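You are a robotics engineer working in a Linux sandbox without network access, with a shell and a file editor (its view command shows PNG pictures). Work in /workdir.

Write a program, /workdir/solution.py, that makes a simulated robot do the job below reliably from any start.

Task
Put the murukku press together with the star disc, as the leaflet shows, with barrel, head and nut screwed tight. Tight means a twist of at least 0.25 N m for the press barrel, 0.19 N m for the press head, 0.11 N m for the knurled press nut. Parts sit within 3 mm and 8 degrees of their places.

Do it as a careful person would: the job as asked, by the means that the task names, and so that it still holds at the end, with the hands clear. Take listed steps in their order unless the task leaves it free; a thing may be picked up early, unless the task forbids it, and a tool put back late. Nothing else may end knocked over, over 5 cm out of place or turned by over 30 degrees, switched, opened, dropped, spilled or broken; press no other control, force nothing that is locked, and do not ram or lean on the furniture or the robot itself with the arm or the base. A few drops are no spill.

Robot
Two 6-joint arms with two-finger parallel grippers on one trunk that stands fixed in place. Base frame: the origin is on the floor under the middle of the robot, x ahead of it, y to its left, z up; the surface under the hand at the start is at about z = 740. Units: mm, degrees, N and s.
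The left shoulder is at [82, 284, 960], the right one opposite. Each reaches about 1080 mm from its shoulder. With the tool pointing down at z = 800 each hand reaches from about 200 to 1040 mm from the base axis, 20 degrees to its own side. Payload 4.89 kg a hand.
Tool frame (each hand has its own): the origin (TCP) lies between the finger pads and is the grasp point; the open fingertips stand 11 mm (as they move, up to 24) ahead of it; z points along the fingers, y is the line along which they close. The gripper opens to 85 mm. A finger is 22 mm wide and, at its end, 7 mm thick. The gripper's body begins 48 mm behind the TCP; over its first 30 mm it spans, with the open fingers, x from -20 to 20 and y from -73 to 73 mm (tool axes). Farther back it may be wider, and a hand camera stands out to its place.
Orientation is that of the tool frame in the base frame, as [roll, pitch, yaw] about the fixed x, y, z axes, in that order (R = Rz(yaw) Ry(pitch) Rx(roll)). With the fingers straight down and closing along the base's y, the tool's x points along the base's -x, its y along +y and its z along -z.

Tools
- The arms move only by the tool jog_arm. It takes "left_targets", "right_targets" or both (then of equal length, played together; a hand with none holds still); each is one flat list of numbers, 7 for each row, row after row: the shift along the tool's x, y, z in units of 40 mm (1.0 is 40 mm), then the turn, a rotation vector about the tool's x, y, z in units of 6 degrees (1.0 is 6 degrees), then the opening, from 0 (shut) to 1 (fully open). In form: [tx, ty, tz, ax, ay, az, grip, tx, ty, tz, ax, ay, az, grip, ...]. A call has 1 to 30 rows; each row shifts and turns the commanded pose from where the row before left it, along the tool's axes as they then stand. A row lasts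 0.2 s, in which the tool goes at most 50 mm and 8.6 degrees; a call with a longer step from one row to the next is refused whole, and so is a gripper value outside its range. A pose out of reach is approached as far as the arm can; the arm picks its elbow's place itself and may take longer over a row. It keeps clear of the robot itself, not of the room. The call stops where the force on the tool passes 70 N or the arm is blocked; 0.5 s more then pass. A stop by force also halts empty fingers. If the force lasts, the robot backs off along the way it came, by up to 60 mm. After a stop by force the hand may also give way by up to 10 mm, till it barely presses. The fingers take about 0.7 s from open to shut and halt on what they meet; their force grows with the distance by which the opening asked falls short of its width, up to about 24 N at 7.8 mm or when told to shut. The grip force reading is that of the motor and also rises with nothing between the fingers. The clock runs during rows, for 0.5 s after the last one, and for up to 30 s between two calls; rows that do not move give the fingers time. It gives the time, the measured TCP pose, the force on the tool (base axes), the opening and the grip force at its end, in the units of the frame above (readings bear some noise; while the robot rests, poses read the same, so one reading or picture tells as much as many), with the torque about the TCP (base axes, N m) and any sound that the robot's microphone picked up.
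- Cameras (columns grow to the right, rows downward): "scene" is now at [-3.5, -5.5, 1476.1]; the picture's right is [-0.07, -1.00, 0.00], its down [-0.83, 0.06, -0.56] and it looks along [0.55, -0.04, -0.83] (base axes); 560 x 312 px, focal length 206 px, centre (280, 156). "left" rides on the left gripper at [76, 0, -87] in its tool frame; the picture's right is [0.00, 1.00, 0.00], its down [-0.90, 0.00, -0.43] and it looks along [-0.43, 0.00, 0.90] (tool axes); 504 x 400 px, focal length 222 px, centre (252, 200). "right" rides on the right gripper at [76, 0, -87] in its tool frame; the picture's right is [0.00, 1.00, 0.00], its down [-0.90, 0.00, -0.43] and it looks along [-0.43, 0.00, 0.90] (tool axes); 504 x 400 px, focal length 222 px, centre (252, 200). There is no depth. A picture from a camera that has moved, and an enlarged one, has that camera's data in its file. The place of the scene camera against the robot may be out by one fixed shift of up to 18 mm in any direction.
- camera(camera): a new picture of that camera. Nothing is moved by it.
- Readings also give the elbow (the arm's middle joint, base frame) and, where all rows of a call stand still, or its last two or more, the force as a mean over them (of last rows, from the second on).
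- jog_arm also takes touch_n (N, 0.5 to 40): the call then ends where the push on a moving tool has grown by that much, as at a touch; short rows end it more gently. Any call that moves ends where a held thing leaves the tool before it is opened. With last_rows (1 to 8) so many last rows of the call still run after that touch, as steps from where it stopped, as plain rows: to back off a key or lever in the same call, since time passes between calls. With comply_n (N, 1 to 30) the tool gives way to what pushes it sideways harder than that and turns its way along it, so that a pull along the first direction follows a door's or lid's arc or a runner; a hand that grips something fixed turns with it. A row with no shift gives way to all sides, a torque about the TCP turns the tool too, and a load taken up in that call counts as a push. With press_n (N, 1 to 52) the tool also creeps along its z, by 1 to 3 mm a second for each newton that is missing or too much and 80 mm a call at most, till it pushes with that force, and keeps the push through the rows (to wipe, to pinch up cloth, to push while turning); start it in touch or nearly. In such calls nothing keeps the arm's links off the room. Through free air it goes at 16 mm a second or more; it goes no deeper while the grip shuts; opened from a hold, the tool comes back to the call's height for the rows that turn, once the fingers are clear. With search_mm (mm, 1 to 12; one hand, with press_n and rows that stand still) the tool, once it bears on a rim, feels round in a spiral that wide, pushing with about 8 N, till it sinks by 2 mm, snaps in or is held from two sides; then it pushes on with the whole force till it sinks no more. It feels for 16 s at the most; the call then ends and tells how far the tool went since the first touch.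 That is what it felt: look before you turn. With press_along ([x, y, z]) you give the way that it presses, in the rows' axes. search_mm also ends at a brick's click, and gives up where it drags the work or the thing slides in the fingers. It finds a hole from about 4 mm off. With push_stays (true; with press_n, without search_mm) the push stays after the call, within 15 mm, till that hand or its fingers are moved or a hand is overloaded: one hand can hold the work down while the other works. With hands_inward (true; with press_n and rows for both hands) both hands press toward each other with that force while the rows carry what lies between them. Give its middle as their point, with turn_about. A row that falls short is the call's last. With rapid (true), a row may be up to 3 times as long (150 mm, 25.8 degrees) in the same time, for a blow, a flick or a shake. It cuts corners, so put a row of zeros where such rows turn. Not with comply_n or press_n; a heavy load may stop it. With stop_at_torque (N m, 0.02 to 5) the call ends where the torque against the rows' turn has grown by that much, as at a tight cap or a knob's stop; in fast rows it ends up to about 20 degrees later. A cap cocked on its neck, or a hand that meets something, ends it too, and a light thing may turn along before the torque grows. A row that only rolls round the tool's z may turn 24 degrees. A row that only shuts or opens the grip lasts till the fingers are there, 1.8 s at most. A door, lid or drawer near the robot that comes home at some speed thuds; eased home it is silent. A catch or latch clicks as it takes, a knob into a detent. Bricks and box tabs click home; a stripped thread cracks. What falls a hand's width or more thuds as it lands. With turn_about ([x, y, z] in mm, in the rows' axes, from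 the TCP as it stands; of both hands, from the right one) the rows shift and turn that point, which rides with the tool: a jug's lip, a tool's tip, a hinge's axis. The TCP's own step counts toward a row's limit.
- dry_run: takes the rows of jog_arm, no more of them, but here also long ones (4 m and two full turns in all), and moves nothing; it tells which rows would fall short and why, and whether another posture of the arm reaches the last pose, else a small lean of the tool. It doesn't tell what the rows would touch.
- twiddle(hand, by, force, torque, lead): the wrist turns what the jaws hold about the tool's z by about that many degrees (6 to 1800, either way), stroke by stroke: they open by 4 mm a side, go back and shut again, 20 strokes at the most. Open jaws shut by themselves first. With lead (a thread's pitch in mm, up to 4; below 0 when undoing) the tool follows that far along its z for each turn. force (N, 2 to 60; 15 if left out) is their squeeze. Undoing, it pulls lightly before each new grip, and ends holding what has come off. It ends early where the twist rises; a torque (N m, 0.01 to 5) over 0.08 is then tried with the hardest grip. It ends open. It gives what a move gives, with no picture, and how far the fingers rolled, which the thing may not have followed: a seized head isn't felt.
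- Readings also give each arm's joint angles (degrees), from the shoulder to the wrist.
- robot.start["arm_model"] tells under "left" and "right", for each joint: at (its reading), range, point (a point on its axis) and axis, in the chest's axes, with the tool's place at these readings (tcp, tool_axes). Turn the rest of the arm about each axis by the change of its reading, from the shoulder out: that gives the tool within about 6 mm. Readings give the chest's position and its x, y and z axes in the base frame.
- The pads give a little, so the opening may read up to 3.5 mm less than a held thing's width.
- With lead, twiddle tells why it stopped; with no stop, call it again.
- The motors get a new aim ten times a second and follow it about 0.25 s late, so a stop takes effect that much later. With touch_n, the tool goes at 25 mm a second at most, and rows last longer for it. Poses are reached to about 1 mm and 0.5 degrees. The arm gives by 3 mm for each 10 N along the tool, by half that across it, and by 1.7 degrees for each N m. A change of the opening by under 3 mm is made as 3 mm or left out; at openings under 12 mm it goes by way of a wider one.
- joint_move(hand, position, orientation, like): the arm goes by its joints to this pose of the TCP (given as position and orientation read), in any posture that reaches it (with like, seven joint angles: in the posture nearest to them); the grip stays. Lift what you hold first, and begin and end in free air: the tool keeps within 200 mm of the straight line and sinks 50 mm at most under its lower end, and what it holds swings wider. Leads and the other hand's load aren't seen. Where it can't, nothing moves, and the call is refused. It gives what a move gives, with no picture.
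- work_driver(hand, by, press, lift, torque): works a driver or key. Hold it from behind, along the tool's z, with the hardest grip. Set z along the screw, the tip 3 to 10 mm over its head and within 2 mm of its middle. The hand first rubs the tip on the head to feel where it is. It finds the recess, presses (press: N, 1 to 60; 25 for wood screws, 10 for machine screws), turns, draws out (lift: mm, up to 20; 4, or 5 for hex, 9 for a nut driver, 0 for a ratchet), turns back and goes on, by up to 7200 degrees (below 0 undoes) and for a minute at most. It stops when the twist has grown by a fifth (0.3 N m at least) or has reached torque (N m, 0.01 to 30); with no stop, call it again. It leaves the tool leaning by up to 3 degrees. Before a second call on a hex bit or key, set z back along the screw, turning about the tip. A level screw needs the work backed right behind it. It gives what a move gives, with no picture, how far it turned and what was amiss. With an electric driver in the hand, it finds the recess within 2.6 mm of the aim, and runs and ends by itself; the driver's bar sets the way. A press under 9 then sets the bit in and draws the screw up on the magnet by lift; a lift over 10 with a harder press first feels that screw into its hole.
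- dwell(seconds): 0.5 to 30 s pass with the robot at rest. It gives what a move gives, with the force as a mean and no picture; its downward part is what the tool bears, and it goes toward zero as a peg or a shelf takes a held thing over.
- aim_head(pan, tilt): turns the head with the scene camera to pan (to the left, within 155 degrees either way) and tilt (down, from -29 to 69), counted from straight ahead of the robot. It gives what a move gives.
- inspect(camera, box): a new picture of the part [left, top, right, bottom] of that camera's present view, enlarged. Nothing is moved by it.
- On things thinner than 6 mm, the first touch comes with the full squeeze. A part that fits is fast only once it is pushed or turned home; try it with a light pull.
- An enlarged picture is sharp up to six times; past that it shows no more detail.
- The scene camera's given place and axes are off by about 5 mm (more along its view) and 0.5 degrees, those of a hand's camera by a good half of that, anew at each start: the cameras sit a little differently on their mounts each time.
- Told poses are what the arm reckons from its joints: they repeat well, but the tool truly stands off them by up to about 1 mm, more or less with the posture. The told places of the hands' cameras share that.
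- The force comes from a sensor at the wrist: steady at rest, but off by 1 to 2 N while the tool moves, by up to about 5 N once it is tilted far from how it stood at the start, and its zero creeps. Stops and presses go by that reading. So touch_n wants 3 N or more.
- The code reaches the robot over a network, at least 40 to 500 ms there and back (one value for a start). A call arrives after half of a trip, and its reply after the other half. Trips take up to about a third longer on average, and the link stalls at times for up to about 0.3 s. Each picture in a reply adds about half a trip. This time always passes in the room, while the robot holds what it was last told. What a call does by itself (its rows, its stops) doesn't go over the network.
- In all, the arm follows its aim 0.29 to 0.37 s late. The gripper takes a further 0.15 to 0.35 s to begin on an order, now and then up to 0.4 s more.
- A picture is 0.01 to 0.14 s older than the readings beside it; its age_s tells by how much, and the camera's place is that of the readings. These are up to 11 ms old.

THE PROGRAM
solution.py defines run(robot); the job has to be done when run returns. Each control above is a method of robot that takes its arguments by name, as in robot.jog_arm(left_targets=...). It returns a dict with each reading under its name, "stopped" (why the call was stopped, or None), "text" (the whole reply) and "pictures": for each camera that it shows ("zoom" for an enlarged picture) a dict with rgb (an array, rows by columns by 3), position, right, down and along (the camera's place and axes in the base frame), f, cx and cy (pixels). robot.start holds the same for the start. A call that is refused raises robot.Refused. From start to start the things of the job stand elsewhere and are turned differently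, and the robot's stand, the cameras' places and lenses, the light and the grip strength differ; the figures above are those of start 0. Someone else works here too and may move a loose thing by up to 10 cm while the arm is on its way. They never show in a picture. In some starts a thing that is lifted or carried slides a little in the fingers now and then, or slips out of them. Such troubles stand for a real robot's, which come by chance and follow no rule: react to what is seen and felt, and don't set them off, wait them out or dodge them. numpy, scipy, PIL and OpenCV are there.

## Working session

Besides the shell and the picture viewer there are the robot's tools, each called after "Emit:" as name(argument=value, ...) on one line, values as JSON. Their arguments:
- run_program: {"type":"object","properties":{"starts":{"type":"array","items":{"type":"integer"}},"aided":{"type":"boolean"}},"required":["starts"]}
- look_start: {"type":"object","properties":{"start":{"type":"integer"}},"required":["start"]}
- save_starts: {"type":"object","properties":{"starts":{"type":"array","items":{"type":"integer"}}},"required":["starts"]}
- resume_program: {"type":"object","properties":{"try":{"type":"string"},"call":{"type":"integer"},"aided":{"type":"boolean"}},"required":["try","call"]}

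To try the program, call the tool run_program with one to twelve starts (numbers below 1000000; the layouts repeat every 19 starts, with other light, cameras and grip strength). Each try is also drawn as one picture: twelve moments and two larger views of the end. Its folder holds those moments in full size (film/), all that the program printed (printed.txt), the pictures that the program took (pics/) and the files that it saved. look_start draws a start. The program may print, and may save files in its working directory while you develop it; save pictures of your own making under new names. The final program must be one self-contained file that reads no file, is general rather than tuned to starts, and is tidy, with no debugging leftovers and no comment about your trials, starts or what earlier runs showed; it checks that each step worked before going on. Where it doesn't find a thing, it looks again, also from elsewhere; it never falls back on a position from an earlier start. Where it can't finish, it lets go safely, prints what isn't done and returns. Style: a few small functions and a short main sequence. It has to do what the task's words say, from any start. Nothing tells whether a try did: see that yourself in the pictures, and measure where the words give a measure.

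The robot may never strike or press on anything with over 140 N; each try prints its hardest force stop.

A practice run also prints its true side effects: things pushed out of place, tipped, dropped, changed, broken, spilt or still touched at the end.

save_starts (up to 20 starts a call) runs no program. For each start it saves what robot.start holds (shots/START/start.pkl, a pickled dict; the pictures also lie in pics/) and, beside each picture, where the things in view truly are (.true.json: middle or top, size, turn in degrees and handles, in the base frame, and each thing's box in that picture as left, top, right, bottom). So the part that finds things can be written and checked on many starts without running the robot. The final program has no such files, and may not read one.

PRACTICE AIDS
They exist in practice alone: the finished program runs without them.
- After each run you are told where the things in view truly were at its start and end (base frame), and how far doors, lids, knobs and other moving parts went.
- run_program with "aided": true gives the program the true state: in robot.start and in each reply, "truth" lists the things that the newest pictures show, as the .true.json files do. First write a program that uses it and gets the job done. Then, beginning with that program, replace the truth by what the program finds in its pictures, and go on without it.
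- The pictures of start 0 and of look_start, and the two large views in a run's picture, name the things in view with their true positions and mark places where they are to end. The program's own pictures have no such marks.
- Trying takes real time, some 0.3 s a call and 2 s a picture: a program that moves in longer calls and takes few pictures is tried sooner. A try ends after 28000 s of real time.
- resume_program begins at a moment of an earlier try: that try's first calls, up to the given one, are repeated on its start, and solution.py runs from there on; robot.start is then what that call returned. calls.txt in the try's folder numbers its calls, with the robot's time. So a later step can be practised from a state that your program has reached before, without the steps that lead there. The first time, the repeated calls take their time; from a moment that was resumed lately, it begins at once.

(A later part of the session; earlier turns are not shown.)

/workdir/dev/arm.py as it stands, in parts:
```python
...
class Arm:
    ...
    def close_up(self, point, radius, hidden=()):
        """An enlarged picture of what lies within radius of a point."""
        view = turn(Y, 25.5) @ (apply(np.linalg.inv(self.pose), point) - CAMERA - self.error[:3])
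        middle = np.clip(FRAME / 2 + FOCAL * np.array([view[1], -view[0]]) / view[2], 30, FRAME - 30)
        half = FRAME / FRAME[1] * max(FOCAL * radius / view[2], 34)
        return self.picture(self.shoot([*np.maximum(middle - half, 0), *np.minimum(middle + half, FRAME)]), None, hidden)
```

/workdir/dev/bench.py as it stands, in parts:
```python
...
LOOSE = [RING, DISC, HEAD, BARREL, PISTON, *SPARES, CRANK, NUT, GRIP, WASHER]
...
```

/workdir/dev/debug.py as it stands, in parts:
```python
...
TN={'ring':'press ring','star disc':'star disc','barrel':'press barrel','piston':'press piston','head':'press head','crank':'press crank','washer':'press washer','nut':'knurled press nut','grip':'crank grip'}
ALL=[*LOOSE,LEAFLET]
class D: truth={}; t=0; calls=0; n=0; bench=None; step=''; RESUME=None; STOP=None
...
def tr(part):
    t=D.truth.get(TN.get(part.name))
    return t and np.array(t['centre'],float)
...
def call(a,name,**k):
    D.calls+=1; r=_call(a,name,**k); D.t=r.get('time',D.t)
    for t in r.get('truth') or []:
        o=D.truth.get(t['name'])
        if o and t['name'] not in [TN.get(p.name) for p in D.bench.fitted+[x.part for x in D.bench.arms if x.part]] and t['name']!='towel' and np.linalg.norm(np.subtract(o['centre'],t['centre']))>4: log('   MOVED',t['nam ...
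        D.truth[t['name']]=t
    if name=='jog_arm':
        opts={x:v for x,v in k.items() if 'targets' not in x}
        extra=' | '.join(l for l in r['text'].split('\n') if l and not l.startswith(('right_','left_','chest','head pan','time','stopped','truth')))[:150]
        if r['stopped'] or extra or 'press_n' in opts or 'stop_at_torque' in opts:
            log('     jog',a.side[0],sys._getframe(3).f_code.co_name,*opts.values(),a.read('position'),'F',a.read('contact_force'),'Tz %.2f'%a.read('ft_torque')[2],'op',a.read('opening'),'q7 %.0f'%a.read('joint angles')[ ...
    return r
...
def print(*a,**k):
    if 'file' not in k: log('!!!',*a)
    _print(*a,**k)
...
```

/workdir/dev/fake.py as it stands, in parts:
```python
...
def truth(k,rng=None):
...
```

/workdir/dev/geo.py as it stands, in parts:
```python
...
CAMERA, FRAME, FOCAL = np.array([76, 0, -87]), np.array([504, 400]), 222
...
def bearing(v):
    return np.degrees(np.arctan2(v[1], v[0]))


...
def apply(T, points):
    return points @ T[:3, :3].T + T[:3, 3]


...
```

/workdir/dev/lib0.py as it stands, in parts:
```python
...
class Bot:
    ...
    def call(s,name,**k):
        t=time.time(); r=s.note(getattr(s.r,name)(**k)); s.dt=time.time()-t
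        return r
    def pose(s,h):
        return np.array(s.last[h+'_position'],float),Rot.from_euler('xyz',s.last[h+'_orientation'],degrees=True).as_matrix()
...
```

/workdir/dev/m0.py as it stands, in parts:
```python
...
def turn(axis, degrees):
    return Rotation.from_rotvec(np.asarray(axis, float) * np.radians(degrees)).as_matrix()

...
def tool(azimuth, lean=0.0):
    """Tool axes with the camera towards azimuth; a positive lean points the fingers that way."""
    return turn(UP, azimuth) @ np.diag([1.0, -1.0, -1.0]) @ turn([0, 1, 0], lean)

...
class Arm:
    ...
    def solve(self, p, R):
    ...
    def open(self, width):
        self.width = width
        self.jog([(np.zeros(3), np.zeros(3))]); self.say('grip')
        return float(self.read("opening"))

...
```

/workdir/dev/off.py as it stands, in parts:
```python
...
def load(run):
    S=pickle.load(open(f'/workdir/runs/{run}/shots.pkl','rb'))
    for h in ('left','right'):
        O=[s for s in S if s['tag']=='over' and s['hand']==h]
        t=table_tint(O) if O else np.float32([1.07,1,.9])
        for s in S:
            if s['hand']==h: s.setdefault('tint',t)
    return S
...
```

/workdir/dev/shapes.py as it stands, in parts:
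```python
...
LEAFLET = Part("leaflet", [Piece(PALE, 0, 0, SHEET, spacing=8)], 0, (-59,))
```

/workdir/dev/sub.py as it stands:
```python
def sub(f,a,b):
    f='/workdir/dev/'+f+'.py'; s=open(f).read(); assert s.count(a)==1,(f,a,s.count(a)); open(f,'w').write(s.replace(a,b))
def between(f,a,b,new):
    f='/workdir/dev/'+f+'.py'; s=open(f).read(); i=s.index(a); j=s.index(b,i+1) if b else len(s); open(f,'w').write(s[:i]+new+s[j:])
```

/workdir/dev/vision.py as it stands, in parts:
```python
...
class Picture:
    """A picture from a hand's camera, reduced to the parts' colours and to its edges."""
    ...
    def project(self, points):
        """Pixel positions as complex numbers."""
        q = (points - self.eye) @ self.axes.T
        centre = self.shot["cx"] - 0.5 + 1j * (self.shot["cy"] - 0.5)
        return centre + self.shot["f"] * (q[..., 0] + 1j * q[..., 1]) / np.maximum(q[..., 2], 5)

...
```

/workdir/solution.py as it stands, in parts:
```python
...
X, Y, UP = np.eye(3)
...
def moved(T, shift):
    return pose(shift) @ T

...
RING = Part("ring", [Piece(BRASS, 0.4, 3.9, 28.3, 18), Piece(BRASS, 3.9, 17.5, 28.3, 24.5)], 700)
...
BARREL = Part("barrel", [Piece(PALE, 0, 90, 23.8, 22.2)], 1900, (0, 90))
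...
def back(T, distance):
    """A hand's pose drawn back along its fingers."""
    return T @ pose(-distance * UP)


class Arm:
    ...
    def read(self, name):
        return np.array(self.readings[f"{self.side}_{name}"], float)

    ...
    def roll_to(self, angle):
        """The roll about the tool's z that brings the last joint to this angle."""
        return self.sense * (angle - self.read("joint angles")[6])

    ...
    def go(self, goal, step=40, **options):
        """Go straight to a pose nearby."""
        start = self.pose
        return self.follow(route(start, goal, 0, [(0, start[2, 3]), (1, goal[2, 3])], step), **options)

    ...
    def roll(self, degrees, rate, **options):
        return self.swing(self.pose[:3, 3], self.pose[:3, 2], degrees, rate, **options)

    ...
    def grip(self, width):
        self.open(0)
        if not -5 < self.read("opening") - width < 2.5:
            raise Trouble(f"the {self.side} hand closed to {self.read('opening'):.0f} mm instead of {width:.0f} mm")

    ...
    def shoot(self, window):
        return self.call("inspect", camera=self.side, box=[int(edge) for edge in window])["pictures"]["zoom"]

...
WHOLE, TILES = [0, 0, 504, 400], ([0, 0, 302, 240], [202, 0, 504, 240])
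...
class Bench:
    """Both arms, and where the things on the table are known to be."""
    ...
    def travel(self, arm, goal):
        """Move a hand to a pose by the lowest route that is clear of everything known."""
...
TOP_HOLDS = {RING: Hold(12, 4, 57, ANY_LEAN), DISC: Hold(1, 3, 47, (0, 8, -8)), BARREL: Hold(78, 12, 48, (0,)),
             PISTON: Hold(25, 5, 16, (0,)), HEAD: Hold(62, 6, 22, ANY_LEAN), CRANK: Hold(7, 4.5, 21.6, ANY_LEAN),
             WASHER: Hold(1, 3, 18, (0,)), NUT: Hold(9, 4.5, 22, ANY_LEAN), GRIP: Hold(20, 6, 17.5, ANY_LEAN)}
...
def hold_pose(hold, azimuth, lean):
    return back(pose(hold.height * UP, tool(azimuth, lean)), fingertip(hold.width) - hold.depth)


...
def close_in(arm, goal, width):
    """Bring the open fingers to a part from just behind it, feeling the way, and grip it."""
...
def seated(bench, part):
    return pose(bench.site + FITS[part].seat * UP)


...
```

```bash
cd /workdir && sed -e 's/ *\(left\|right\) joints allow.*//' runs/030_start22/log.txt | sed -n '/STEP 2/,/check_seat left/p' | cut -c1-170; cat tab.py; python3 tab.py 2>/dev/null | head -5
```

```text
[ 155 #121] STEP 2 fit_part barrel cpu 44
[ 155 #121]   pick left barrel
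[ 159 #124]      jog l viewpoints [544.4 216.3 829.9] F [-0.7  0.  -0.1] Tz 0.01 op 84.7 q7 8
[ 160 #127]      jog l viewpoints [543.6 275.2 830. ] F [ 0.1  0.2 -0.6] Tz 0.02 op 84.7 q7 1
[ 160 #129]    update he:8 ba:1 pi:1 sp:344,95 sp:343,274 cr:3 nu:3 gr:3 wa:2 le:-
[ 160 #129]    search19 look barrel 0.51 [521.5 243.9 772. ] est-true [-0.5 -0.1  0. ] tilt 90.0/90
[ 160 #132]    choose [539.4 262.2 780.1] az -134 lean 30
[ 163 #133]      jog l g [543.6 274.9 830. ] F [-0.1 -0.1 -0.9] Tz 0.01 op 63.8 q7 2
[ 166 #134]      jog l pick [551.7 275.1 810.2] F [-0.3  0.   0.6] Tz 0.08 op 63.8 q7 34
[ 166 #135]    fit20 pick barrel sup 0.59 shift [ 0.   0.1 -0.1] turn 0.4 est-true [-0.4 -0.1 -0.1] tilt 89.9/90
[ 166 #135]    fit21 pick barrel sup 0.58 shift [-0.   0.2 -0.1] turn 0.2 est-true [-0.5  0.2 -0.2] tilt 89.8/90
[ 168 #136]      jog l close_in 4 [542.5 265.6 788.5] F [-0.4 -0.1 -0.1] Tz 0.09 op 63.8 q7 35
[ 171 #137]      jog l close_in 4 [540.2 262.9 779.6] F [-0.5 -0.4 -0.4] Tz 0.09 op 63.8 q7 36
[ 172 #138]      jog l g [539.5 262.8 779.3] F [ 0.1 -0.5  0.5] Tz 0.05 op 47.1 q7 36
[ 172 #138]      grip l [539.5 262.8 779.3] op 47.1 f 27.4 F [ 0.1 -0.5  0.5]
[ 174 #139]      jog l pick [539.  262.7 809.4] F [-0.4 -0.2 -1.4] Tz 0.07 op 47.1 q7 35
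[ 174 #139]   insert left barrel
[ 174 #141]    choose [469.4 -58.8 823. ] az 136 lean -60
[ 179 #142]      jog l insert [470.2 -58.5 858. ] F [ 0.8 -1.3 -3.3] Tz 0.04 op 47.1 q7 -6
[ 179 #143]    fit22 sight_part barrel sup 0.50 shift [ 0.3 -0.9  0.7] turn 0.6 est-true [ 0.8 -0.6  0.6] tilt 0.6/180
[ 179 #144]    fit23 sight_press press sup 0.45 shift [-0.   0.2 -0.2] turn 0.0 est-true [-0.4  0.3]
[ 181 #145]      jog l insert [468.3 -57.6 837.2] F [ 1.2 -1.4 -3.3] Tz 0.02 op 47.1 q7 -6
[ 181 #146]    fit24 sight_part barrel sup 0.46 shift [0.4 0.  0. ] turn 1.1 est-true [ 0.4 -0.7  0.9] tilt 1.4/180
[ 181 #147]    fit25 sight_press press sup 0.38 shift [ 0.5 -0.6 -0.1] turn 0.0 est-true [ 0.2 -0.4]
[ 182 #148]      jog l insert [468.  -57.4 834.7] F [ 1.5 -1.4 -3.1] Tz -0.03 op 47.1 q7 -5
[ 183 #149]      jog l insert [469.3 -57.7 831.2] F [ 1.6 -1.1 -3.6] Tz -0.06 op 47.1 q7 -5
[ 185 #150]      jog l insert 3 [469.1 -57.8 825.8] F [ 0.9 -1.2 -3.2] Tz 0.02 op 47.1 q7 -5 STOP row 9 (left hand): the force on the tool changed by as much
[ 187 #151]      jog l insert [469.3 -57.9 837.4] F [ 1.1 -1.1 -3.1] Tz -0.03 op 47.1 q7 -5
[ 187 #152]    fit26 sight_part barrel sup 0.48 shift [ 0.6 -1.3  0.7] turn 0.5 est-true [ 1.4 -1.9  1.1] tilt 0.8/178
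[ 187 #153]    fit27 sight_press press sup 0.36 shift [ 0.4 -0.3 -0.1] turn 0.0 est-true [ 0.6 -0.7]
[ 188 #154]      jog l insert [468.4 -56.5 833.5] F [ 0.9 -1.1 -2.8] Tz 0.01 op 47.1 q7 -6
[ 189 #155]      jog l insert [468.4 -57.7 830.2] F [ 1.4 -1.1 -2.5] Tz -0.03 op 47.1 q7 -6
[ 192 #156]      jog l insert 3 [469.1 -55.5 818.4] F [ 1.5 -2.  -2.5] Tz -0.03 op 47.1 q7 -6
[ 193 #157]      jog l g [468.7 -55.3 818.5] F [ 1.4 -1.5 -1.4] Tz 0.00 op 59.7 q7 -6
[ 193 #157]      let go l [468.7 -55.3 818.5] op 59.7
[ 195 #158]      jog l release [443.7 -30.7 837.7] F [ 1.6 -1.  -2.5] Tz -0.09 op 59.7 q7 -6
[ 195 #158]   check_seat left barrel
import json,pickle
T={}
for s in range(19):
    d={}
    for c in ['scene','left','right']:
        for t in json.load(open(f'shots/{s}/pics/000_{c}.true.json'))['things']:
            d[t['name']]=t
    T[s]=d
names=sorted({n for d in T.values() for n in d})
for n in names:
    print(n)
    for s in T:
        t=T[s].get(n)
        if t: print('  ',s,t['centre'],t.get('size'),t.get('yaw'),t.get('tilt'),t.get('foot_top_z'))
for s in range(19):
    st=pickle.load(open(f'shots/{s}/start.pkl','rb'))
    print(s,st['left_position'],st['right_position'],st['chest position'],st['head pan, tilt'],st['pictures']['scene']['position'],st['pictures']['scene']['f'],st['pictures']['left']['f'],st['pictures']['right']['f'])
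crank grip
   0 [309.0, -326.0, 754.0] [18.0, 17.0, 28.0] -150.0 0 [740.0, 768.0]
   1 [541.0, -384.0, 762.0] [18.0, 17.0, 28.0] -49.0 0 [748.0, 776.0]
   2 [529.0, -321.0, 762.0] [18.0, 17.0, 28.0] -76.0 0 [748.0, 776.0]
   3 [435.0, -480.0, 754.0] [18.0, 17.0, 28.0] 106.0 0 [740.0, 768.0]
```

```bash
cd /workdir && cat > dev/raw.py <<'E'
import pickle,sys,cv2,numpy as np
def raw(f):
    d=pickle.load(open(f,'rb')); out=[]
    for p in d['pics']:
        im=cv2.imdecode(p[0]['rgb'],1)[...,::-1].astype(np.float32)/255
        im=(np.clip(im/np.percentile(im,99.5),0,1)**.8*255).astype(np.uint8); out.append(cv2.resize(im,(504,400)))
    return out
if __name__=='__main__':
    ims=[i for f in sys.argv[2:] for i in raw(f)]
    while len(ims)%3: ims.append(ims[0]*0)
    cv2.imwrite(sys.argv[1],np.vstack([np.hstack(ims[i:i+3]) for i in range(0,len(ims),3)]))
E
python3 dev/raw.py /tmp/a.png runs/030_start22/dbg/020_pick_barrel.pkl $(ls runs/030_start0/dbg/*pick_barrel.pkl | head -1); ls pics | head; ls shots | head -30; ls shots/0/pics; python3 tab.py | sed -n '/press barrel/,+19p'
```

```text
0
1
10
11
12
13
14
15
16
17
18
2
3
4
5
6
7
8
9
000_left.json
000_left.png
000_left.true.json
000_right.json
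000_right.png
000_right.true.json
000_scene.json
000_scene.png
000_scene.true.json
press barrel
   0 [604.0, 335.0, 772.0] [48.0, 48.0, 90.0] -165.0 90 [748.0, 796.0]
   1 [500.0, 207.0, 772.0] [48.0, 48.0, 90.0] -111.0 90 [743.0, 800.0]
   2 [769.0, 300.0, 772.0] [48.0, 48.0, 90.0] -34.0 90 [748.0, 796.0]
   3 [522.0, 244.0, 772.0] [48.0, 48.0, 90.0] 136.0 90 [739.0, 805.0]
   4 [547.0, 311.0, 772.0] [48.0, 48.0, 90.0] 42.0 90 [748.0, 796.0]
   5 [641.0, 296.0, 772.0] [48.0, 48.0, 90.0] -77.0 90 [748.0, 796.0]
   6 [541.0, 261.0, 772.0] [48.0, 48.0, 90.0] -95.0 90 [748.0, 796.0]
   7 [563.0, 208.0, 772.0] [48.0, 48.0, 90.0] -108.0 90 [738.0, 805.0]
   8 [576.0, 335.0, 772.0] [48.0, 48.0, 90.0] 129.0 90 [743.0, 800.0]
   9 [495.0, 112.0, 772.0] [48.0, 48.0, 90.0] 130.0 90 [748.0, 796.0]
   10 [600.0, 260.0, 772.0] [48.0, 48.0, 90.0] -166.0 90 [748.0, 796.0]
   11 [616.0, 346.0, 772.0] [48.0, 48.0, 90.0] -42.0 90 [748.0, 796.0]
   12 [543.0, 253.0, 772.0] [48.0, 48.0, 90.0] -70.0 90 [748.0, 796.0]
   13 [669.0, 172.0, 772.0] [48.0, 48.0, 90.0] 174.0 90 [743.0, 801.0]
   14 [801.0, 329.0, 772.0] [48.0, 48.0, 90.0] 151.0 90 [748.0, 796.0]
   15 [702.0, 236.0, 772.0] [48.0, 48.0, 90.0] -87.0 90 [748.0, 796.0]
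   16 [574.0, 282.0, 772.0] [48.0, 48.0, 90.0] 84.0 89 [743.0, 800.0]
   17 [601.0, 250.0, 772.0] [48.0, 48.0, 90.0] 40.0 90 [748.0, 796.0]
   18 [452.0, 293.0, 772.0] [48.0, 48.0, 90.0] -24.0 90 [748.0, 796.0]
```

View /tmp/a.png

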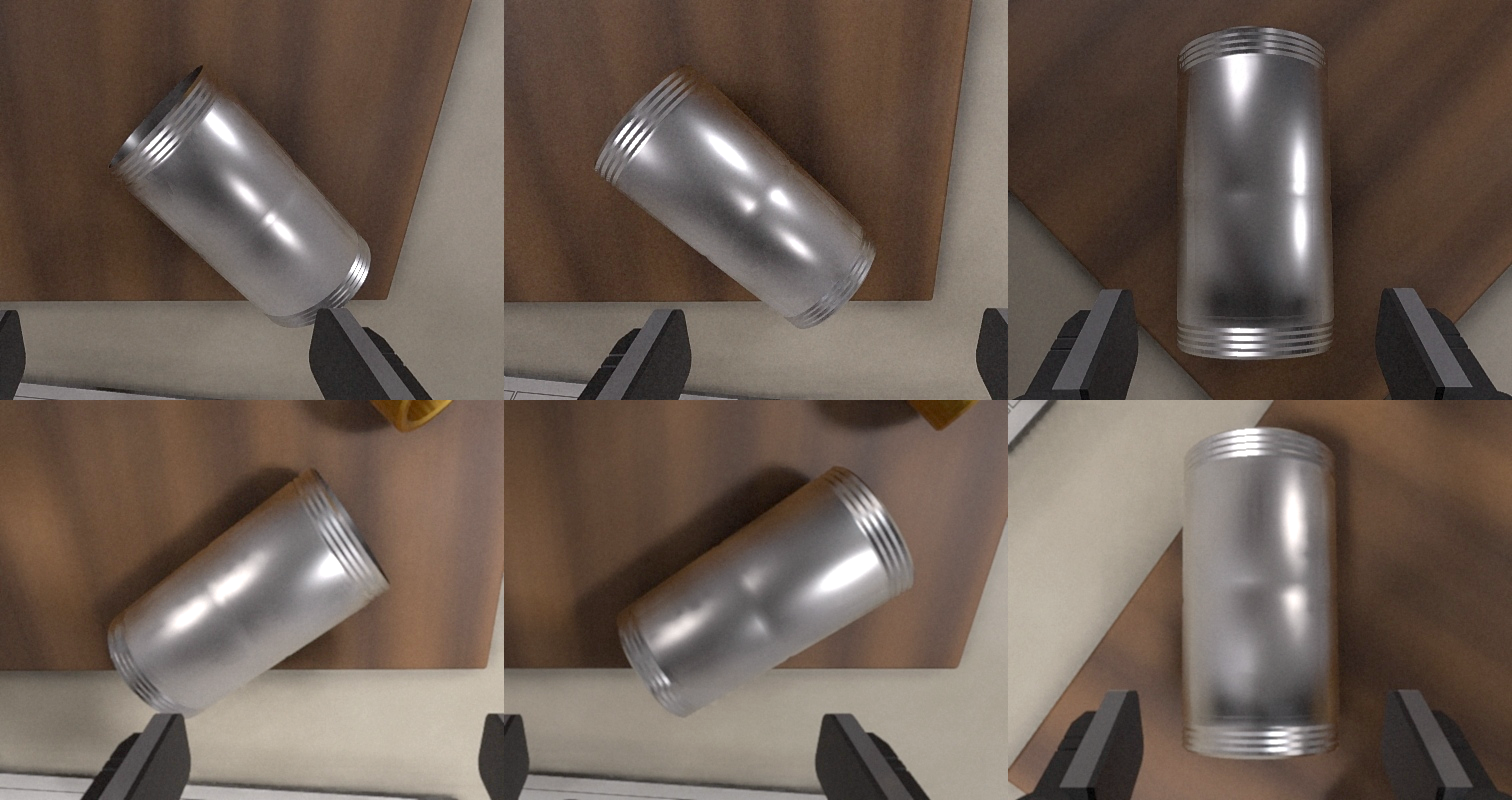

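```bash
cd /workdir && cat build.sh
python3 - <<'E'
exec(open('dev/sub.py').read())
sub('dev/debug.py',"""if l and not l.startswith(('right_','left_',""","""if l and 'joints allow' not in l and not l.startswith(('right_','left_',""")
E
cat > dev/x1.py <<'E'
def run(robot):
    b=Bench(robot); D.bench=b
    S=pickle.load(open('/workdir/runs/030_start22/state99.pkl','rb'))
    b.places={ALL[i]:T for i,T in S['places'].items()}; b.fitted=[ALL[i] for i in S['fitted']]; b.site=S['site']; b.worker=b.arms[0]
    for x,v in zip(b.arms,S['arms']): x.error,x.tint,x.width=v
    a=b.arms[0]; a.width=59
    def T(tag):
        a.shoot(WHOLE); print(tag,a.read('position'),a.read('contact_force'),[(tr(p),D.truth[TN[p.name]]['tilt'],D.truth[TN[p.name]]['yaw']) for p in (RING,BARREL)])
    hold=TOP_HOLDS[BARREL]; goal=seated(b,BARREL)@hold_pose(hold,180,0)
    a.open(64); b.travel(a,back(goal,35)); T('above')
    close_in(a,goal,48); T('gripped')
    a.go(moved(a.pose,5*UP),2); T('up5')
    a.go(moved(a.pose,15*UP),3); T('up20')
    for i in range(5):
        a.go(moved(a.pose,-4*UP),1,touch_n=3); T('down')
    a.open(62); T('open')
    a.grip(48); print(a.roll(-120 if a.roll_to(0)<0 else 0,12) if 0 else '', a.roll(120,12,press_n=8,stop_at_torque=.08)); T('rolled')
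E
./build.sh debug && cat dev/x1.py >> solution.py
```

```text
#!/bin/bash
cd /workdir/dev; cat geo.py shapes.py vision.py search.py arm.py bench.py hands.py steps.py > ../solution.py
for f in "$@"; do cat $f.py >> ../solution.py; done; python -m pyflakes ../solution.py 2>/dev/null; wc -l ../solution.py
1223 ../solution.pyTraceback (most recent call last):
  File "<stdin>", line 2, in <module>
  File "<string>", line 2, in sub
FileNotFoundError: [Errno 2] No such file or directory: '/workdir/dev/dev/debug.py.py'
```

Emit:
resume_program(try="030_start22", call=158, aided=true)

```text
start 22: the program ran to its end; ended at 224 s after 26 calls; force stops 0; side effects: press barrel is still touched; picture: runs/031_start22/film.png
truly, at the start (base frame, mm): press ring middle [479.0, -92.0, 749.0], turned 150.0 degrees; star disc middle [345.0, 185.0, 758.0], turned 90.0 degrees; press piston middle [428.0, 32.0, 760.0], turned 134.0 degrees; press crank middle [373.0, -491.0, 759.0], turned 27.0 degrees; press washer middle [435.0, 135.0, 757.0], turned 90.0 degrees; crank grip middle [436.0, -480.0, 754.0], turned 106.0 degrees; press barrel middle [522.0, 244.0, 772.0], turned 136.0 degrees; press head middle [243.0, 66.0, 761.0], turned 99.0 degrees; towel middle [698.0, -264.0, 763.0], its own corners [[757.0, -281.0, 741.0], [728.0, -358.0, 741.0], [728.0, -348.0, 750.0], [732.0, -147.0, 741.0]], 23% lying open; murukku press leaflet middle [731.0, 146.0, 873.0], turned -98.0 degrees; press disc board middle [430.0, 185.0, 748.0], turned -90.0 degrees; sieve disc middle [345.0, 95.0, 758.0], turned 90.0 degrees; ribbon disc middle [345.0, 275.0, 758.0], turned 90.0 degrees; press crank board middle [409.0, -368.0, 744.0], turned -95.0 degrees
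truly, at the end (base frame, mm): press ring middle [475.0, -62.0, 749.0], turned 136.0 degrees; star disc middle [476.0, -62.0, 745.0], turned 59.0 degrees; press piston middle [428.0, 32.0, 760.0], turned 134.0 degrees; press crank middle [373.0, -491.0, 759.0], turned 27.0 degrees; press washer middle [435.0, 135.0, 757.0], turned 90.0 degrees; crank grip middle [436.0, -480.0, 754.0], turned 106.0 degrees; press barrel middle [476.0, -63.0, 791.0], turned 61.0 degrees; press head middle [243.0, 67.0, 761.0], turned 99.0 degrees; knurled press nut middle [468.0, -353.0, 757.0], turned -82.0 degrees; press crank board middle [409.0, -368.0, 744.0], turned -95.0 degrees; sieve disc middle [345.0, 95.0, 758.0], turned 90.0 degrees; towel middle [698.0, -264.0, 763.0], its own corners [[757.0, -281.0, 741.0], [728.0, -358.0, 741.0], [728.0, -348.0, 750.0], [732.0, -147.0, 741.0]], 23% lying open; press disc board middle [430.0, 185.0, 748.0], turned -90.0 degrees; murukku press leaflet middle [731.0, 146.0, 873.0], turned -98.0 degrees; ribbon disc middle [345.0, 275.0, 758.0], turned 90.0 degrees
above [474.4 -61.4 868.3] [-0.6 -0.2 -0.3] [(array([475., -62., 749.]), 0, 138.0), (array([475., -62., 791.]), 180, 79.0)]
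gripped [474.5 -61.9 833.2] [-0.9  0.1  0.1] [(array([475., -62., 749.]), 0, 138.0), (array([475., -62., 791.]), 180, 79.0)]
up5 [474.6 -62.1 838.4] [-0.3  0.  -1.9] [(array([475., -62., 749.]), 0, 138.0), (array([475., -62., 796.]), 180, 79.0)]
up20 [474.5 -62.1 853.3] [-0.3  0.5 -1.7] [(array([475., -62., 749.]), 0, 138.0), (array([475., -62., 811.]), 180, 79.0)]
down [474.8 -62.1 849.4] [-0.2  0.2 -1.7] [(array([475., -62., 749.]), 0, 138.0), (array([475., -63., 807.]), 180, 79.0)]
down [474.6 -62.  845. ] [-0.4  0.7 -1.4] [(array([475., -62., 749.]), 0, 138.0), (array([475., -62., 803.]), 180, 79.0)]
down [474.7 -62.  841.4] [ 0.   0.2 -1.6] [(array([475., -62., 749.]), 0, 138.0), (array([475., -62., 799.]), 180, 79.0)]
down [474.9 -62.1 837. ] [-0.3 -0.1 -1.8] [(array([475., -62., 749.]), 0, 138.0), (array([475., -62., 795.]), 180, 79.0)]
down [474.8 -61.9 833.2] [ 0.2 -0.3 -1.1] [(array([475., -62., 749.]), 0, 138.0), (array([475., -62., 791.]), 180, 79.0)]
open [474.8 -61.9 833.3] [ 0.7 -0.1 -0.5] [(array([475., -62., 749.]), 0, 138.0), (array([475., -62., 791.]), 180, 79.0)]
 stopped in row 4 (left hand): the torque grew by the amount asked; the commanded pose is now the measured one
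rolled [475.5 -62.5 832.9] [-1.4  0.   0.3] [(array([475., -62., 749.]), 0, 136.0), (array([476., -63., 791.]), 180, 61.0)]
```

```bash
cd /workdir && cat dev/sub.py
python3 - <<'E'
exec(open('dev/sub.py').read())
sub('debug',"""if l and not l.startswith(('right_','left_',""","""if l and 'joints allow' not in l and not l.startswith(('right_','left_',""")
E
cat > dev/x1.py <<'E'
def run(robot):
    b=Bench(robot); D.bench=b; a=b.arms[0]
    def save(n,shot): cv2.imwrite(n+'.png',shot['rgb'][...,::-1])
    a.shoot(WHOLE); a.call('camera',camera='scene')
    L=np.array(D.truth['murukku press leaflet']['centre'],float); B=tr(BARREL); yaw=D.truth['press barrel']['yaw']; print(L,B,yaw)
    top=turn(UP,yaw+90)[:,0]
    b.travel(a,pose(L+[-230,0,130],tool(180,-35)))
    save('leaf',a.shoot(WHOLE))
    k=0
    for dy in (105,0,-105):
      for dz in (70,-70):
        save('leaf%d'%k,a.close_up(L+[dz*.5,dy*1.3,dz*.86],75).shot); k+=1
    for n,s in (('top',1),('foot',-1)):
        for j,(lean,d) in enumerate(((-25,0),(25,0))):
            R=tool(bearing(s*top),lean); end=B+s*top*42+UP*(24 if j==0 else 0)
            view=R@turn(Y,-25.5)@UP
            p=end-view*165-R@CAMERA
            if a.solve(pose(p,R)) is None: print('no',n,j); continue
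            b.travel(a,pose(p+40*UP,R)); b.travel(a,pose(p,R)); save('%s%d'%(n,j),a.close_up(end,32).shot); b.travel(a,pose(p+80*UP,R))
E
./build.sh debug x1
```

```text
def sub(f,a,b):
    f='/workdir/dev/'+f+'.py'; s=open(f).read(); assert s.count(a)==1,(f,a,s.count(a)); open(f,'w').write(s.replace(a,b))
def between(f,a,b,new):
    f='/workdir/dev/'+f+'.py'; s=open(f).read(); i=s.index(a); j=s.index(b,i+1) if b else len(s); open(f,'w').write(s[:i]+new+s[j:])
1242 ../solution.py
```

Emit:
run_program(starts=[0], aided=true)

```text
start 0: the program ran to its end; ended at 34 s after 26 calls; force stops 0; side effects: none; picture: runs/032_start0/film.png
truly, at the start (base frame, mm): press ring middle [532.0, -63.0, 749.0], turned -107.0 degrees; star disc middle [395.0, 285.0, 758.0], turned 90.0 degrees; press piston middle [522.0, 185.0, 763.0], turned -77.0 degrees; press crank middle [353.0, -382.0, 759.0], turned 23.0 degrees; press washer middle [485.0, 235.0, 757.0], turned 90.0 degrees; crank grip middle [309.0, -326.0, 754.0], turned -150.0 degrees; press barrel middle [604.0, 335.0, 772.0], turned -165.0 degrees; press head middle [485.0, 361.0, 765.0], turned -136.0 degrees; knurled press nut middle [595.0, -342.0, 757.0], turned 47.0 degrees; towel middle [748.0, -164.0, 763.0], its own corners [[807.0, -182.0, 741.0], [778.0, -259.0, 741.0], [778.0, -248.0, 750.0], [782.0, -48.0, 741.0]], 23% lying open; murukku press leaflet middle [789.0, 207.0, 873.0], turned -95.0 degrees; press disc board middle [480.0, 285.0, 748.0], turned -90.0 degrees; ribbon disc middle [395.0, 375.0, 758.0], turned 90.0 degrees; press crank board middle [484.0, -299.0, 744.0], turned -93.0 degrees; sieve disc middle [395.0, 195.0, 758.0], turned 90.0 degrees
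truly, at the end (base frame, mm): press ring middle [532.0, -63.0, 749.0], turned -107.0 degrees; star disc middle [395.0, 285.0, 758.0], turned 90.0 degrees; press piston middle [522.0, 185.0, 763.0], turned -77.0 degrees; press crank middle [353.0, -382.0, 759.0], turned 23.0 degrees; press washer middle [485.0, 235.0, 757.0], turned 90.0 degrees; crank grip middle [309.0, -326.0, 754.0], turned -150.0 degrees; press barrel middle [604.0, 335.0, 772.0], turned -165.0 degrees; press head middle [485.0, 361.0, 765.0], turned -136.0 degrees; knurled press nut middle [595.0, -342.0, 757.0], turned 47.0 degrees; press disc board middle [480.0, 285.0, 748.0], turned -90.0 degrees; murukku press leaflet middle [789.0, 207.0, 873.0], turned -95.0 degrees; ribbon disc middle [395.0, 375.0, 758.0], turned 90.0 degrees; towel middle [748.0, -164.0, 763.0], its own corners [[807.0, -182.0, 741.0], [778.0, -259.0, 741.0], [778.0, -248.0, 750.0], [782.0, -48.0, 741.0]], 23% lying open; sieve disc middle [395.0, 195.0, 758.0], turned 90.0 degrees; press crank board middle [484.0, -299.0, 744.0], turned -93.0 degrees
[789. 207. 873.] [604. 335. 772.] -165.0
```

```bash
cd /workdir/runs/032_start0 && cat > /workdir/dev/tile.py <<'E'
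import sys,cv2,numpy as np
n=int(sys.argv[2]); ims=[cv2.resize(cv2.imread(f),(504,400)) for f in sys.argv[3:]]
while len(ims)%n: ims.append(ims[0]*0)
cv2.imwrite(sys.argv[1],np.vstack([np.hstack(ims[i:i+n]) for i in range(0,len(ims),n)]))
E
python3 /workdir/dev/tile.py /tmp/a.png 3 leaf0.png leaf2.png leaf4.png leaf1.png leaf3.png leaf5.png; python3 /workdir/dev/tile.py /tmp/b.png 2 top0.png foot0.png top1.png foot1.png
```

```text
(no output)
```

View /tmp/a.png

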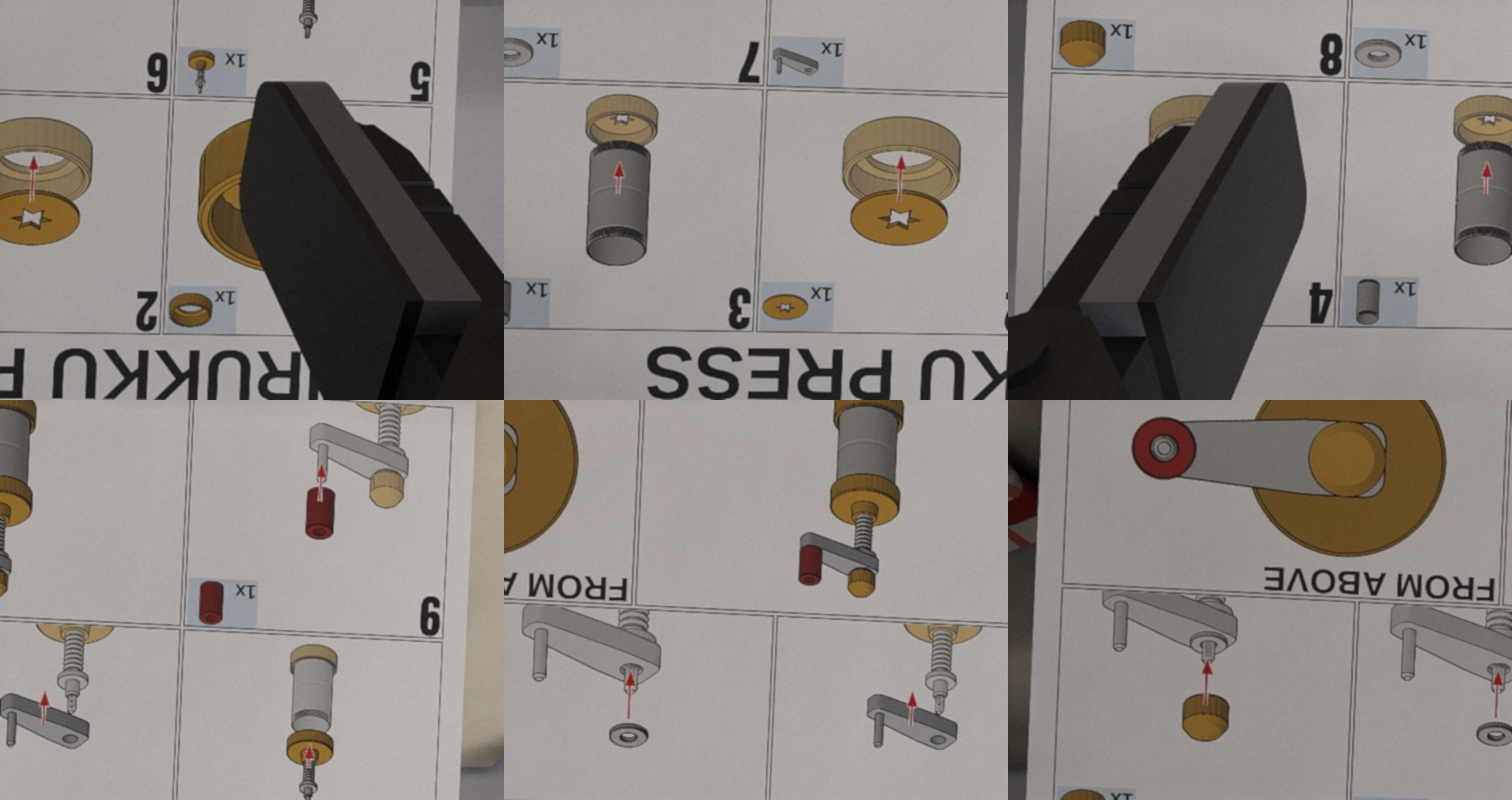

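View /tmp/b.png

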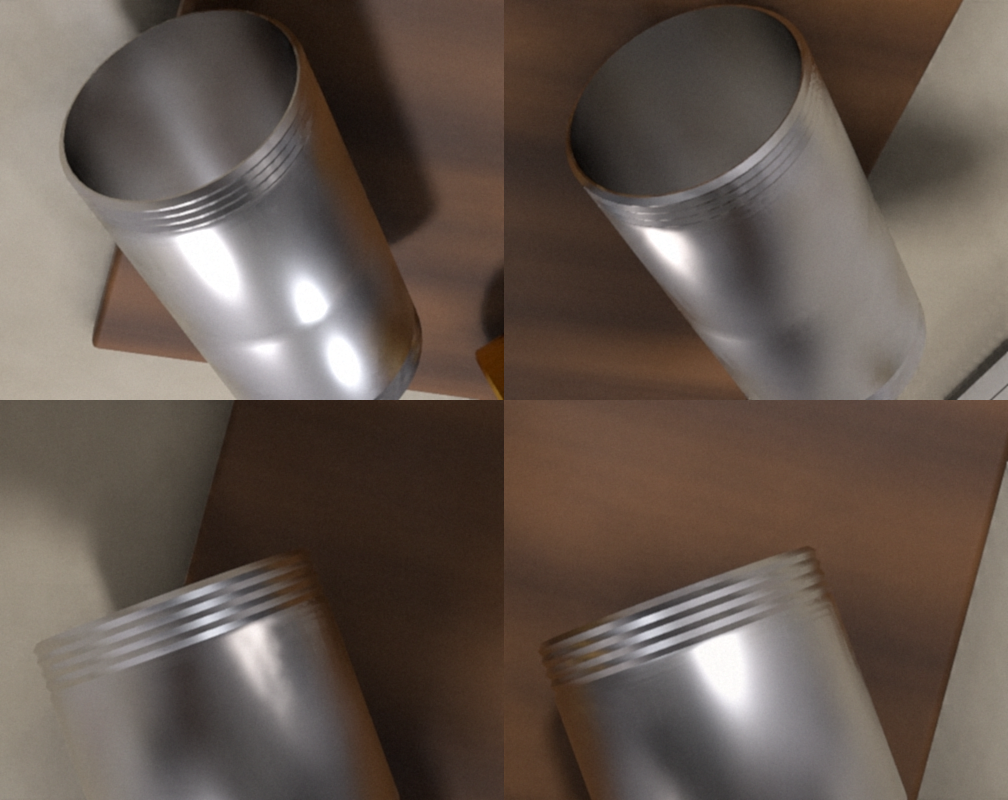

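```bash
cd /workdir && cat > dev/ld.py <<'E'
import pickle,sys,glob,numpy as np,cv2
src=''.join(open(f'/workdir/dev/{f}.py').read() for f in 'geo shapes vision search arm bench hands steps'.split())
exec(src)
np.set_printoptions(precision=1, suppress=True, linewidth=200)
PARTS={p.name:p for p in [*LOOSE,LEAFLET]}
def load(f):
    d=pickle.load(open(f,'rb')); ps=[]
    for shot,hand,covers,eye,axes,tint in d['pics']:
        p=Picture(dict(shot,rgb=cv2.imdecode(shot['rgb'],1)),hand,np.zeros(6),np.float32(tint),covers); p.eye,p.axes=eye,axes; ps.append(p)
    d['pics']=ps; d['others']=[(PARTS[n],T) for n,T in d['others']]
    return d
E
cat > /tmp/u.py <<'E'
exec(open('/workdir/dev/ld.py').read())
rows=[]
for s in (0,21,22,24):
    f=sorted(glob.glob(f'/workdir/runs/030_start{s}/dbg/*pick_barrel.pkl'))[0]; d=load(f); T=d['T']
    yaw=d['truth']['press barrel']['yaw']; top=turn(UP,yaw+90)[:,0]
    if T[:3,2]@top<0: T=T@pose(90*UP,turn(Y,180))
    print(s,yaw,T[:3,2]@top)
    row=[]
    for p in d['pics']:
        e=apply(np.linalg.inv(T),p.eye); a0=np.arctan2(e[1],e[0])
        zz,aa=np.meshgrid(np.arange(-4,94,.2),a0+np.linspace(-1,1,150))
        uv=p.project(apply(T,np.stack([23.8*np.cos(aa),23.8*np.sin(aa),zz],-1)))
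        im=cv2.remap(p.shot['rgb'],uv.real.astype(np.float32),uv.imag.astype(np.float32),cv2.INTER_CUBIC)[...,::-1].astype(np.float32)
        im=(np.clip(im/np.percentile(im,97),0,1)*255).astype(np.uint8).copy()
        for z in (0,45,90): cv2.line(im,(int((z+4)*5),0),(int((z+4)*5),25),(0,0,255))
        row.append(im)
    rows.append(np.hstack(row))
cv2.imwrite('/tmp/a.png',np.vstack(rows))
E
python3 /tmp/u.py
```

```text
0 -145.0 0.999995799882252
21 -113.0 0.9999904007962113
22 136.0 0.999991696028202
24 -127.0 0.9999992875348621
```

View /tmp/a.png

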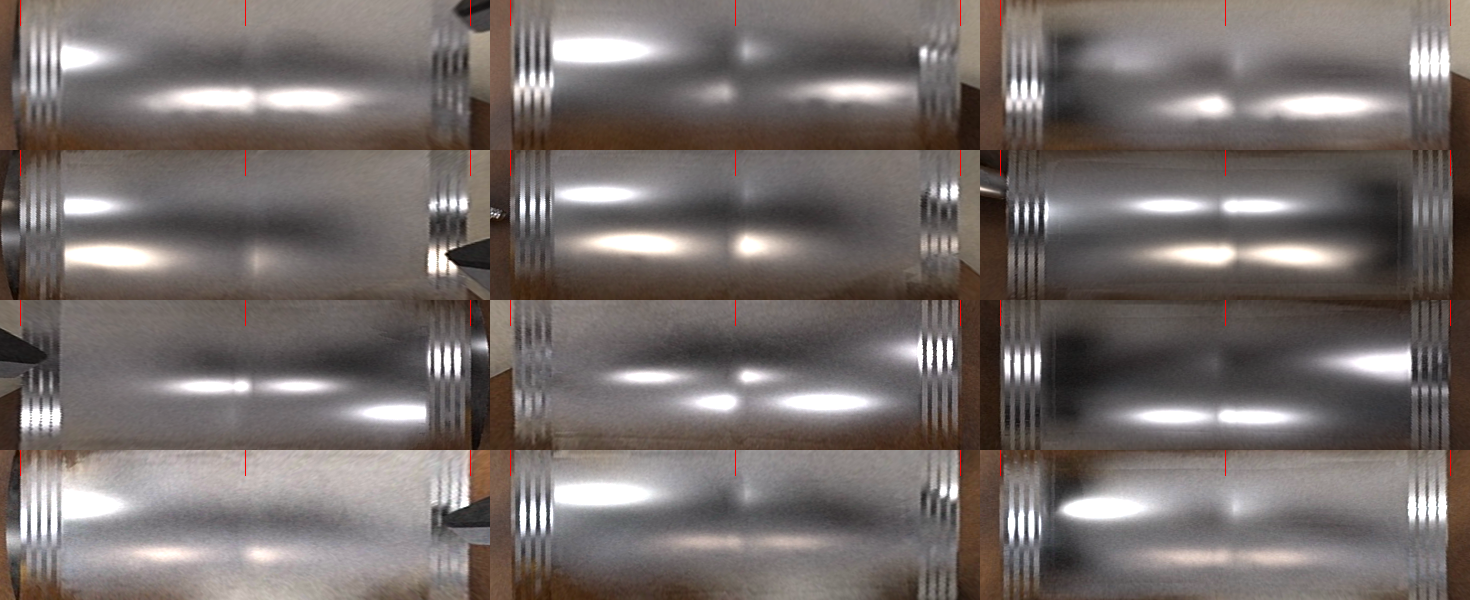

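```bash
cd /workdir && cat > /tmp/u.py <<'E'
exec(open('/workdir/dev/ld.py').read())
rows=[]
for s in (0,21,22,24):
    f=sorted(glob.glob(f'/workdir/runs/030_start{s}/dbg/*pick_barrel.pkl'))[0]; d=load(f); T=d['T']
    yaw=d['truth']['press barrel']['yaw']; top=turn(UP,yaw+90)[:,0]
    if T[:3,2]@top<0: T=T@pose(90*UP,turn(Y,180))
    row=[]
    for p in d['pics'][1:]:
        e=apply(np.linalg.inv(T),p.eye); a0=np.arctan2(e[1],e[0]); da=np.arccos(23.8/np.hypot(*e[:2])); two=[]
        for sg in (1,-1):
            zz,rr=np.meshgrid(np.arange(-4,94,.14),np.arange(21,27,.07)[::-sg]); a=a0+sg*da
            uv=p.project(apply(T,np.stack([rr*np.cos(a),rr*np.sin(a),zz],-1)))
            im=cv2.remap(p.shot['rgb'],uv.real.astype(np.float32),uv.imag.astype(np.float32),cv2.INTER_CUBIC)[...,::-1].astype(np.float32)
            im=(np.clip(im/np.percentile(im,99),0,1)*255).astype(np.uint8).copy()
            im[np.abs(rr[:,0]-24).argmin(),::8]=(0,0,255); two.append(im)
        row.append(np.vstack(two))
    rows.append(np.hstack(row)); rows.append(rows[-1][:6]*0)
cv2.imwrite('/tmp/a.png',np.vstack(rows))
E
python3 /tmp/u.py;  sed -e 's/ *\(left\|right\) joints allow.*//' runs/030_start21/log.txt | sed -n '/STEP 2/,/!!!/p' | grep -E 'choose|grip|fit|STOP|insert 3|MOVED' | cut -c1-140 | head -50
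```

```text
[ 145 #119] STEP 2 fit_part barrel cpu 52
[ 154 #138]    choose [785.4 272.6 780.7] az 157 lean 30
[ 159 #141]    fit20 pick barrel sup 0.55 shift [-0.  -0.1  0.2] turn 0.2 est-true [ 0.7 -0.7  0.8] tilt 90.0/90
[ 159 #141]    fit21 pick barrel sup 0.53 shift [ 0.4 -0.8 -0.8] turn 0.3 est-true [ 1.1 -1.4  0. ] tilt 90.0/90
[ 166 #144]      grip l [785.3 272.3 781.3] op 47.9 f 24.3 F [ 0.4 -0.4  0.4]
[ 167 #147]    choose [714.4  52.2 822.6] az 136 lean -60
[ 171 #149]    fit22 sight_part barrel sup 0.55 shift [ 0.7 -0.9  0. ] turn 1.5 est-true [-0.  -1.3  0.3] tilt 1.3/1
[ 171 #150]    fit23 sight_press press sup 0.47 shift [-0.   1.1 -0.4] turn 0.0 est-true [ 0.4 -0.7]
[ 172 #152]    fit24 sight_part barrel sup 0.51 shift [ 0.  -0.4  0. ] turn 1.1 est-true [ 0.6 -1.2 -0.1] tilt 1.3/1
[ 172 #153]    fit25 sight_press press sup 0.38 shift [ 0.  -0.4 -0.2] turn 0.0 est-true [ 0.4 -1.1]
[ 177 #156]      jog l insert 3 [712.7  55.1 825. ] F [-1.5  2.4  0.4] Tz -0.05 op 47.9 q7 -18 STOP row 9 (left hand): the force on the tool
[ 178 #158]    fit26 sight_part barrel sup 0.49 shift [0.9 0.1 0.9] turn 2.3 est-true [ 1.4 -1.   1.1] tilt 2.5/2
[ 178 #159]    fit27 sight_press press sup 0.38 shift [ 1.1  0.7 -0.3] turn 0.0 est-true [ 0.6 -0.4]
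[ 183 #162]      jog l insert 3 [711.8  56.3 823.8] F [-1.1  2.4  0.2] Tz -0.07 op 47.9 q7 -18 STOP row 9 (left hand): the force on the tool
[ 184 #164]    fit28 sight_part barrel sup 0.50 shift [ 0.6 -0.7  0.2] turn 1.4 est-true [ 2.  -1.8  0.8] tilt 1.3/4
[ 184 #165]    fit29 sight_press press sup 0.39 shift [ 0.2 -0.7 -0.3] turn 0.0 est-true [-0.2 -1.1]
[ 188 #168]      jog l insert 3 [711.4  56.8 824.1] F [-1.7  3.2  1.2] Tz -0.08 op 47.9 q7 -17 STOP row 8 (left hand): the force on the tool
[ 189 #170]    fit30 sight_part barrel sup 0.50 shift [0.2 0.3 0.2] turn 0.3 est-true [ 1.8 -1.5  0.7] tilt 0.7/5
[ 189 #171]    fit31 sight_press press sup 0.38 shift [ 0.1  0.4 -0.4] turn 0.0 est-true [-0.1  0.3]
[ 194 #174]      jog l insert 3 [710.7  57.1 823.3] F [-1.5  2.6  0.3] Tz -0.04 op 47.9 q7 -17 STOP row 9 (left hand): the force on the tool
[ 195 #176]    fit32 sight_part barrel sup 0.48 shift [ 0.4 -0.2  0.5] turn 2.0 est-true [ 2.1 -1.5  1.3] tilt 1.5/5
[ 195 #177]    fit33 sight_press press sup 0.40 shift [ 0.6 -0.2 -0.3] turn 0.0 est-true [ 0.5 -1. ]
[ 199 #180]      jog l insert 3 [710.9  56.6 824. ] F [-0.9  3.2  0.7] Tz -0.08 op 47.9 q7 -17 STOP row 7 (left hand): the force on the tool
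[ 200 #182]    fit34 sight_part barrel sup 0.46 shift [ 0.3 -0.1  0.2] turn 0.5 est-true [ 2.9 -1.9  1.9] tilt 0.3/7
[ 200 #183]    fit35 sight_press press sup 0.41 shift [-0.3 -0.3 -0.3] turn 0.0 est-true [ 0.2 -0.2]
[ 204 #186]      jog l insert 3 [710.7  57.8 823.7] F [-1.3  2.7  0.2] Tz -0.08 op 47.9 q7 -16 STOP row 7 (left hand): the force on the tool
[ 205 #188]    fit36 sight_part barrel sup 0.46 shift [0.1 0.1 0.3] turn 0.3 est-true [ 3.1 -1.6  2.5] tilt 0.6/7
[ 205 #189]    fit37 sight_press press sup 0.42 shift [ 1.  -0.1 -0.2] turn 0.0 est-true [ 0.1 -1.3]
[ 209 #192]      jog l insert 3 [709.6  57.  824.6] F [-0.7  3.   1.3] Tz -0.06 op 47.9 q7 -16 STOP row 5 (left hand): the force on the tool
[ 210 #194]    fit38 sight_part barrel sup 0.45 shift [ 0.1 -0.3 -0.3] turn 0.2 est-true [ 2.3 -1.9  2.4] tilt 0.1/7
[ 210 #195]    fit39 sight_press press sup 0.40 shift [-0.5 -0.1 -0.4] turn 0.0 est-true [ 0.6 -0.4]
[ 214 #198]      jog l insert 3 [710.9  56.4 823.8] F [-1.6  2.6  1.8] Tz -0.07 op 47.9 q7 -16 STOP row 7 (left hand): the force on the tool
[ 215 #200]    fit40 sight_part barrel sup 0.46 shift [-0.  -0.2  0.4] turn 0.1 est-true [ 2.6 -2.1  2. ] tilt 0.3/8
[ 215 #201]    fit41 sight_press press sup 0.41 shift [ 0.1 -0.3 -0.3] turn 0.0 est-true [-0.3 -0.7]
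[ 219 #204]      jog l insert 3 [709.8  58.4 822.3] F [-1.   2.2  1.9] Tz -0.10 op 47.9 q7 -16 STOP row 8 (left hand): the force on the tool
[ 220 #206]    fit42 sight_part barrel sup 0.46 shift [-0.3  0.2 -0.3] turn 0.7 est-true [ 2.3 -1.9  2.2] tilt 1.0/6
[ 220 #207]    fit43 sight_press press sup 0.38 shift [-0.2  1.  -0.3] turn 0.0 est-true [-0.5 -0.7]
[ 224 #210]      jog l insert 3 [710.   57.1 824.8] F [-0.7  3.1  1.7] Tz -0.03 op 47.9 q7 -15 STOP row 5 (left hand): the force on the tool
[ 225 #212]    fit44 sight_part barrel sup 0.45 shift [0.1 0.1 0.2] turn 0.2 est-true [ 2.5 -2.1  2.6] tilt 0.4/7
[ 225 #213]    fit45 sight_press press sup 0.41 shift [ 0.4 -0.5 -0.3] turn 0.0 est-true [-0.1 -1.2]
[ 229 #216]      jog l insert 3 [712.1  57.3 824.9] F [-1.2  2.6  0.5] Tz -0.09 op 47.9 q7 -16 STOP row 7 (left hand): the force on the tool
[ 230 #218]    fit46 sight_part barrel sup 0.46 shift [-0.1 -0.1 -0.3] turn 0.1 est-true [ 2.3 -2.4  2.7] tilt 0.3/8
[ 230 #219]    fit47 sight_press press sup 0.40 shift [-0.   0.2 -0.3] turn 0.0 est-true [-0.1 -1. ]
[ 236 #222]      jog l insert 3 [710.5  59.2 835.8] F [-1.2  2.5  0. ] Tz -0.12 op 47.9 q7 -16 STOP row 12 (left hand): the arm was blocked 
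[ 236 #222] !!! fit_part (barrel): the barrel does not go into its place
```

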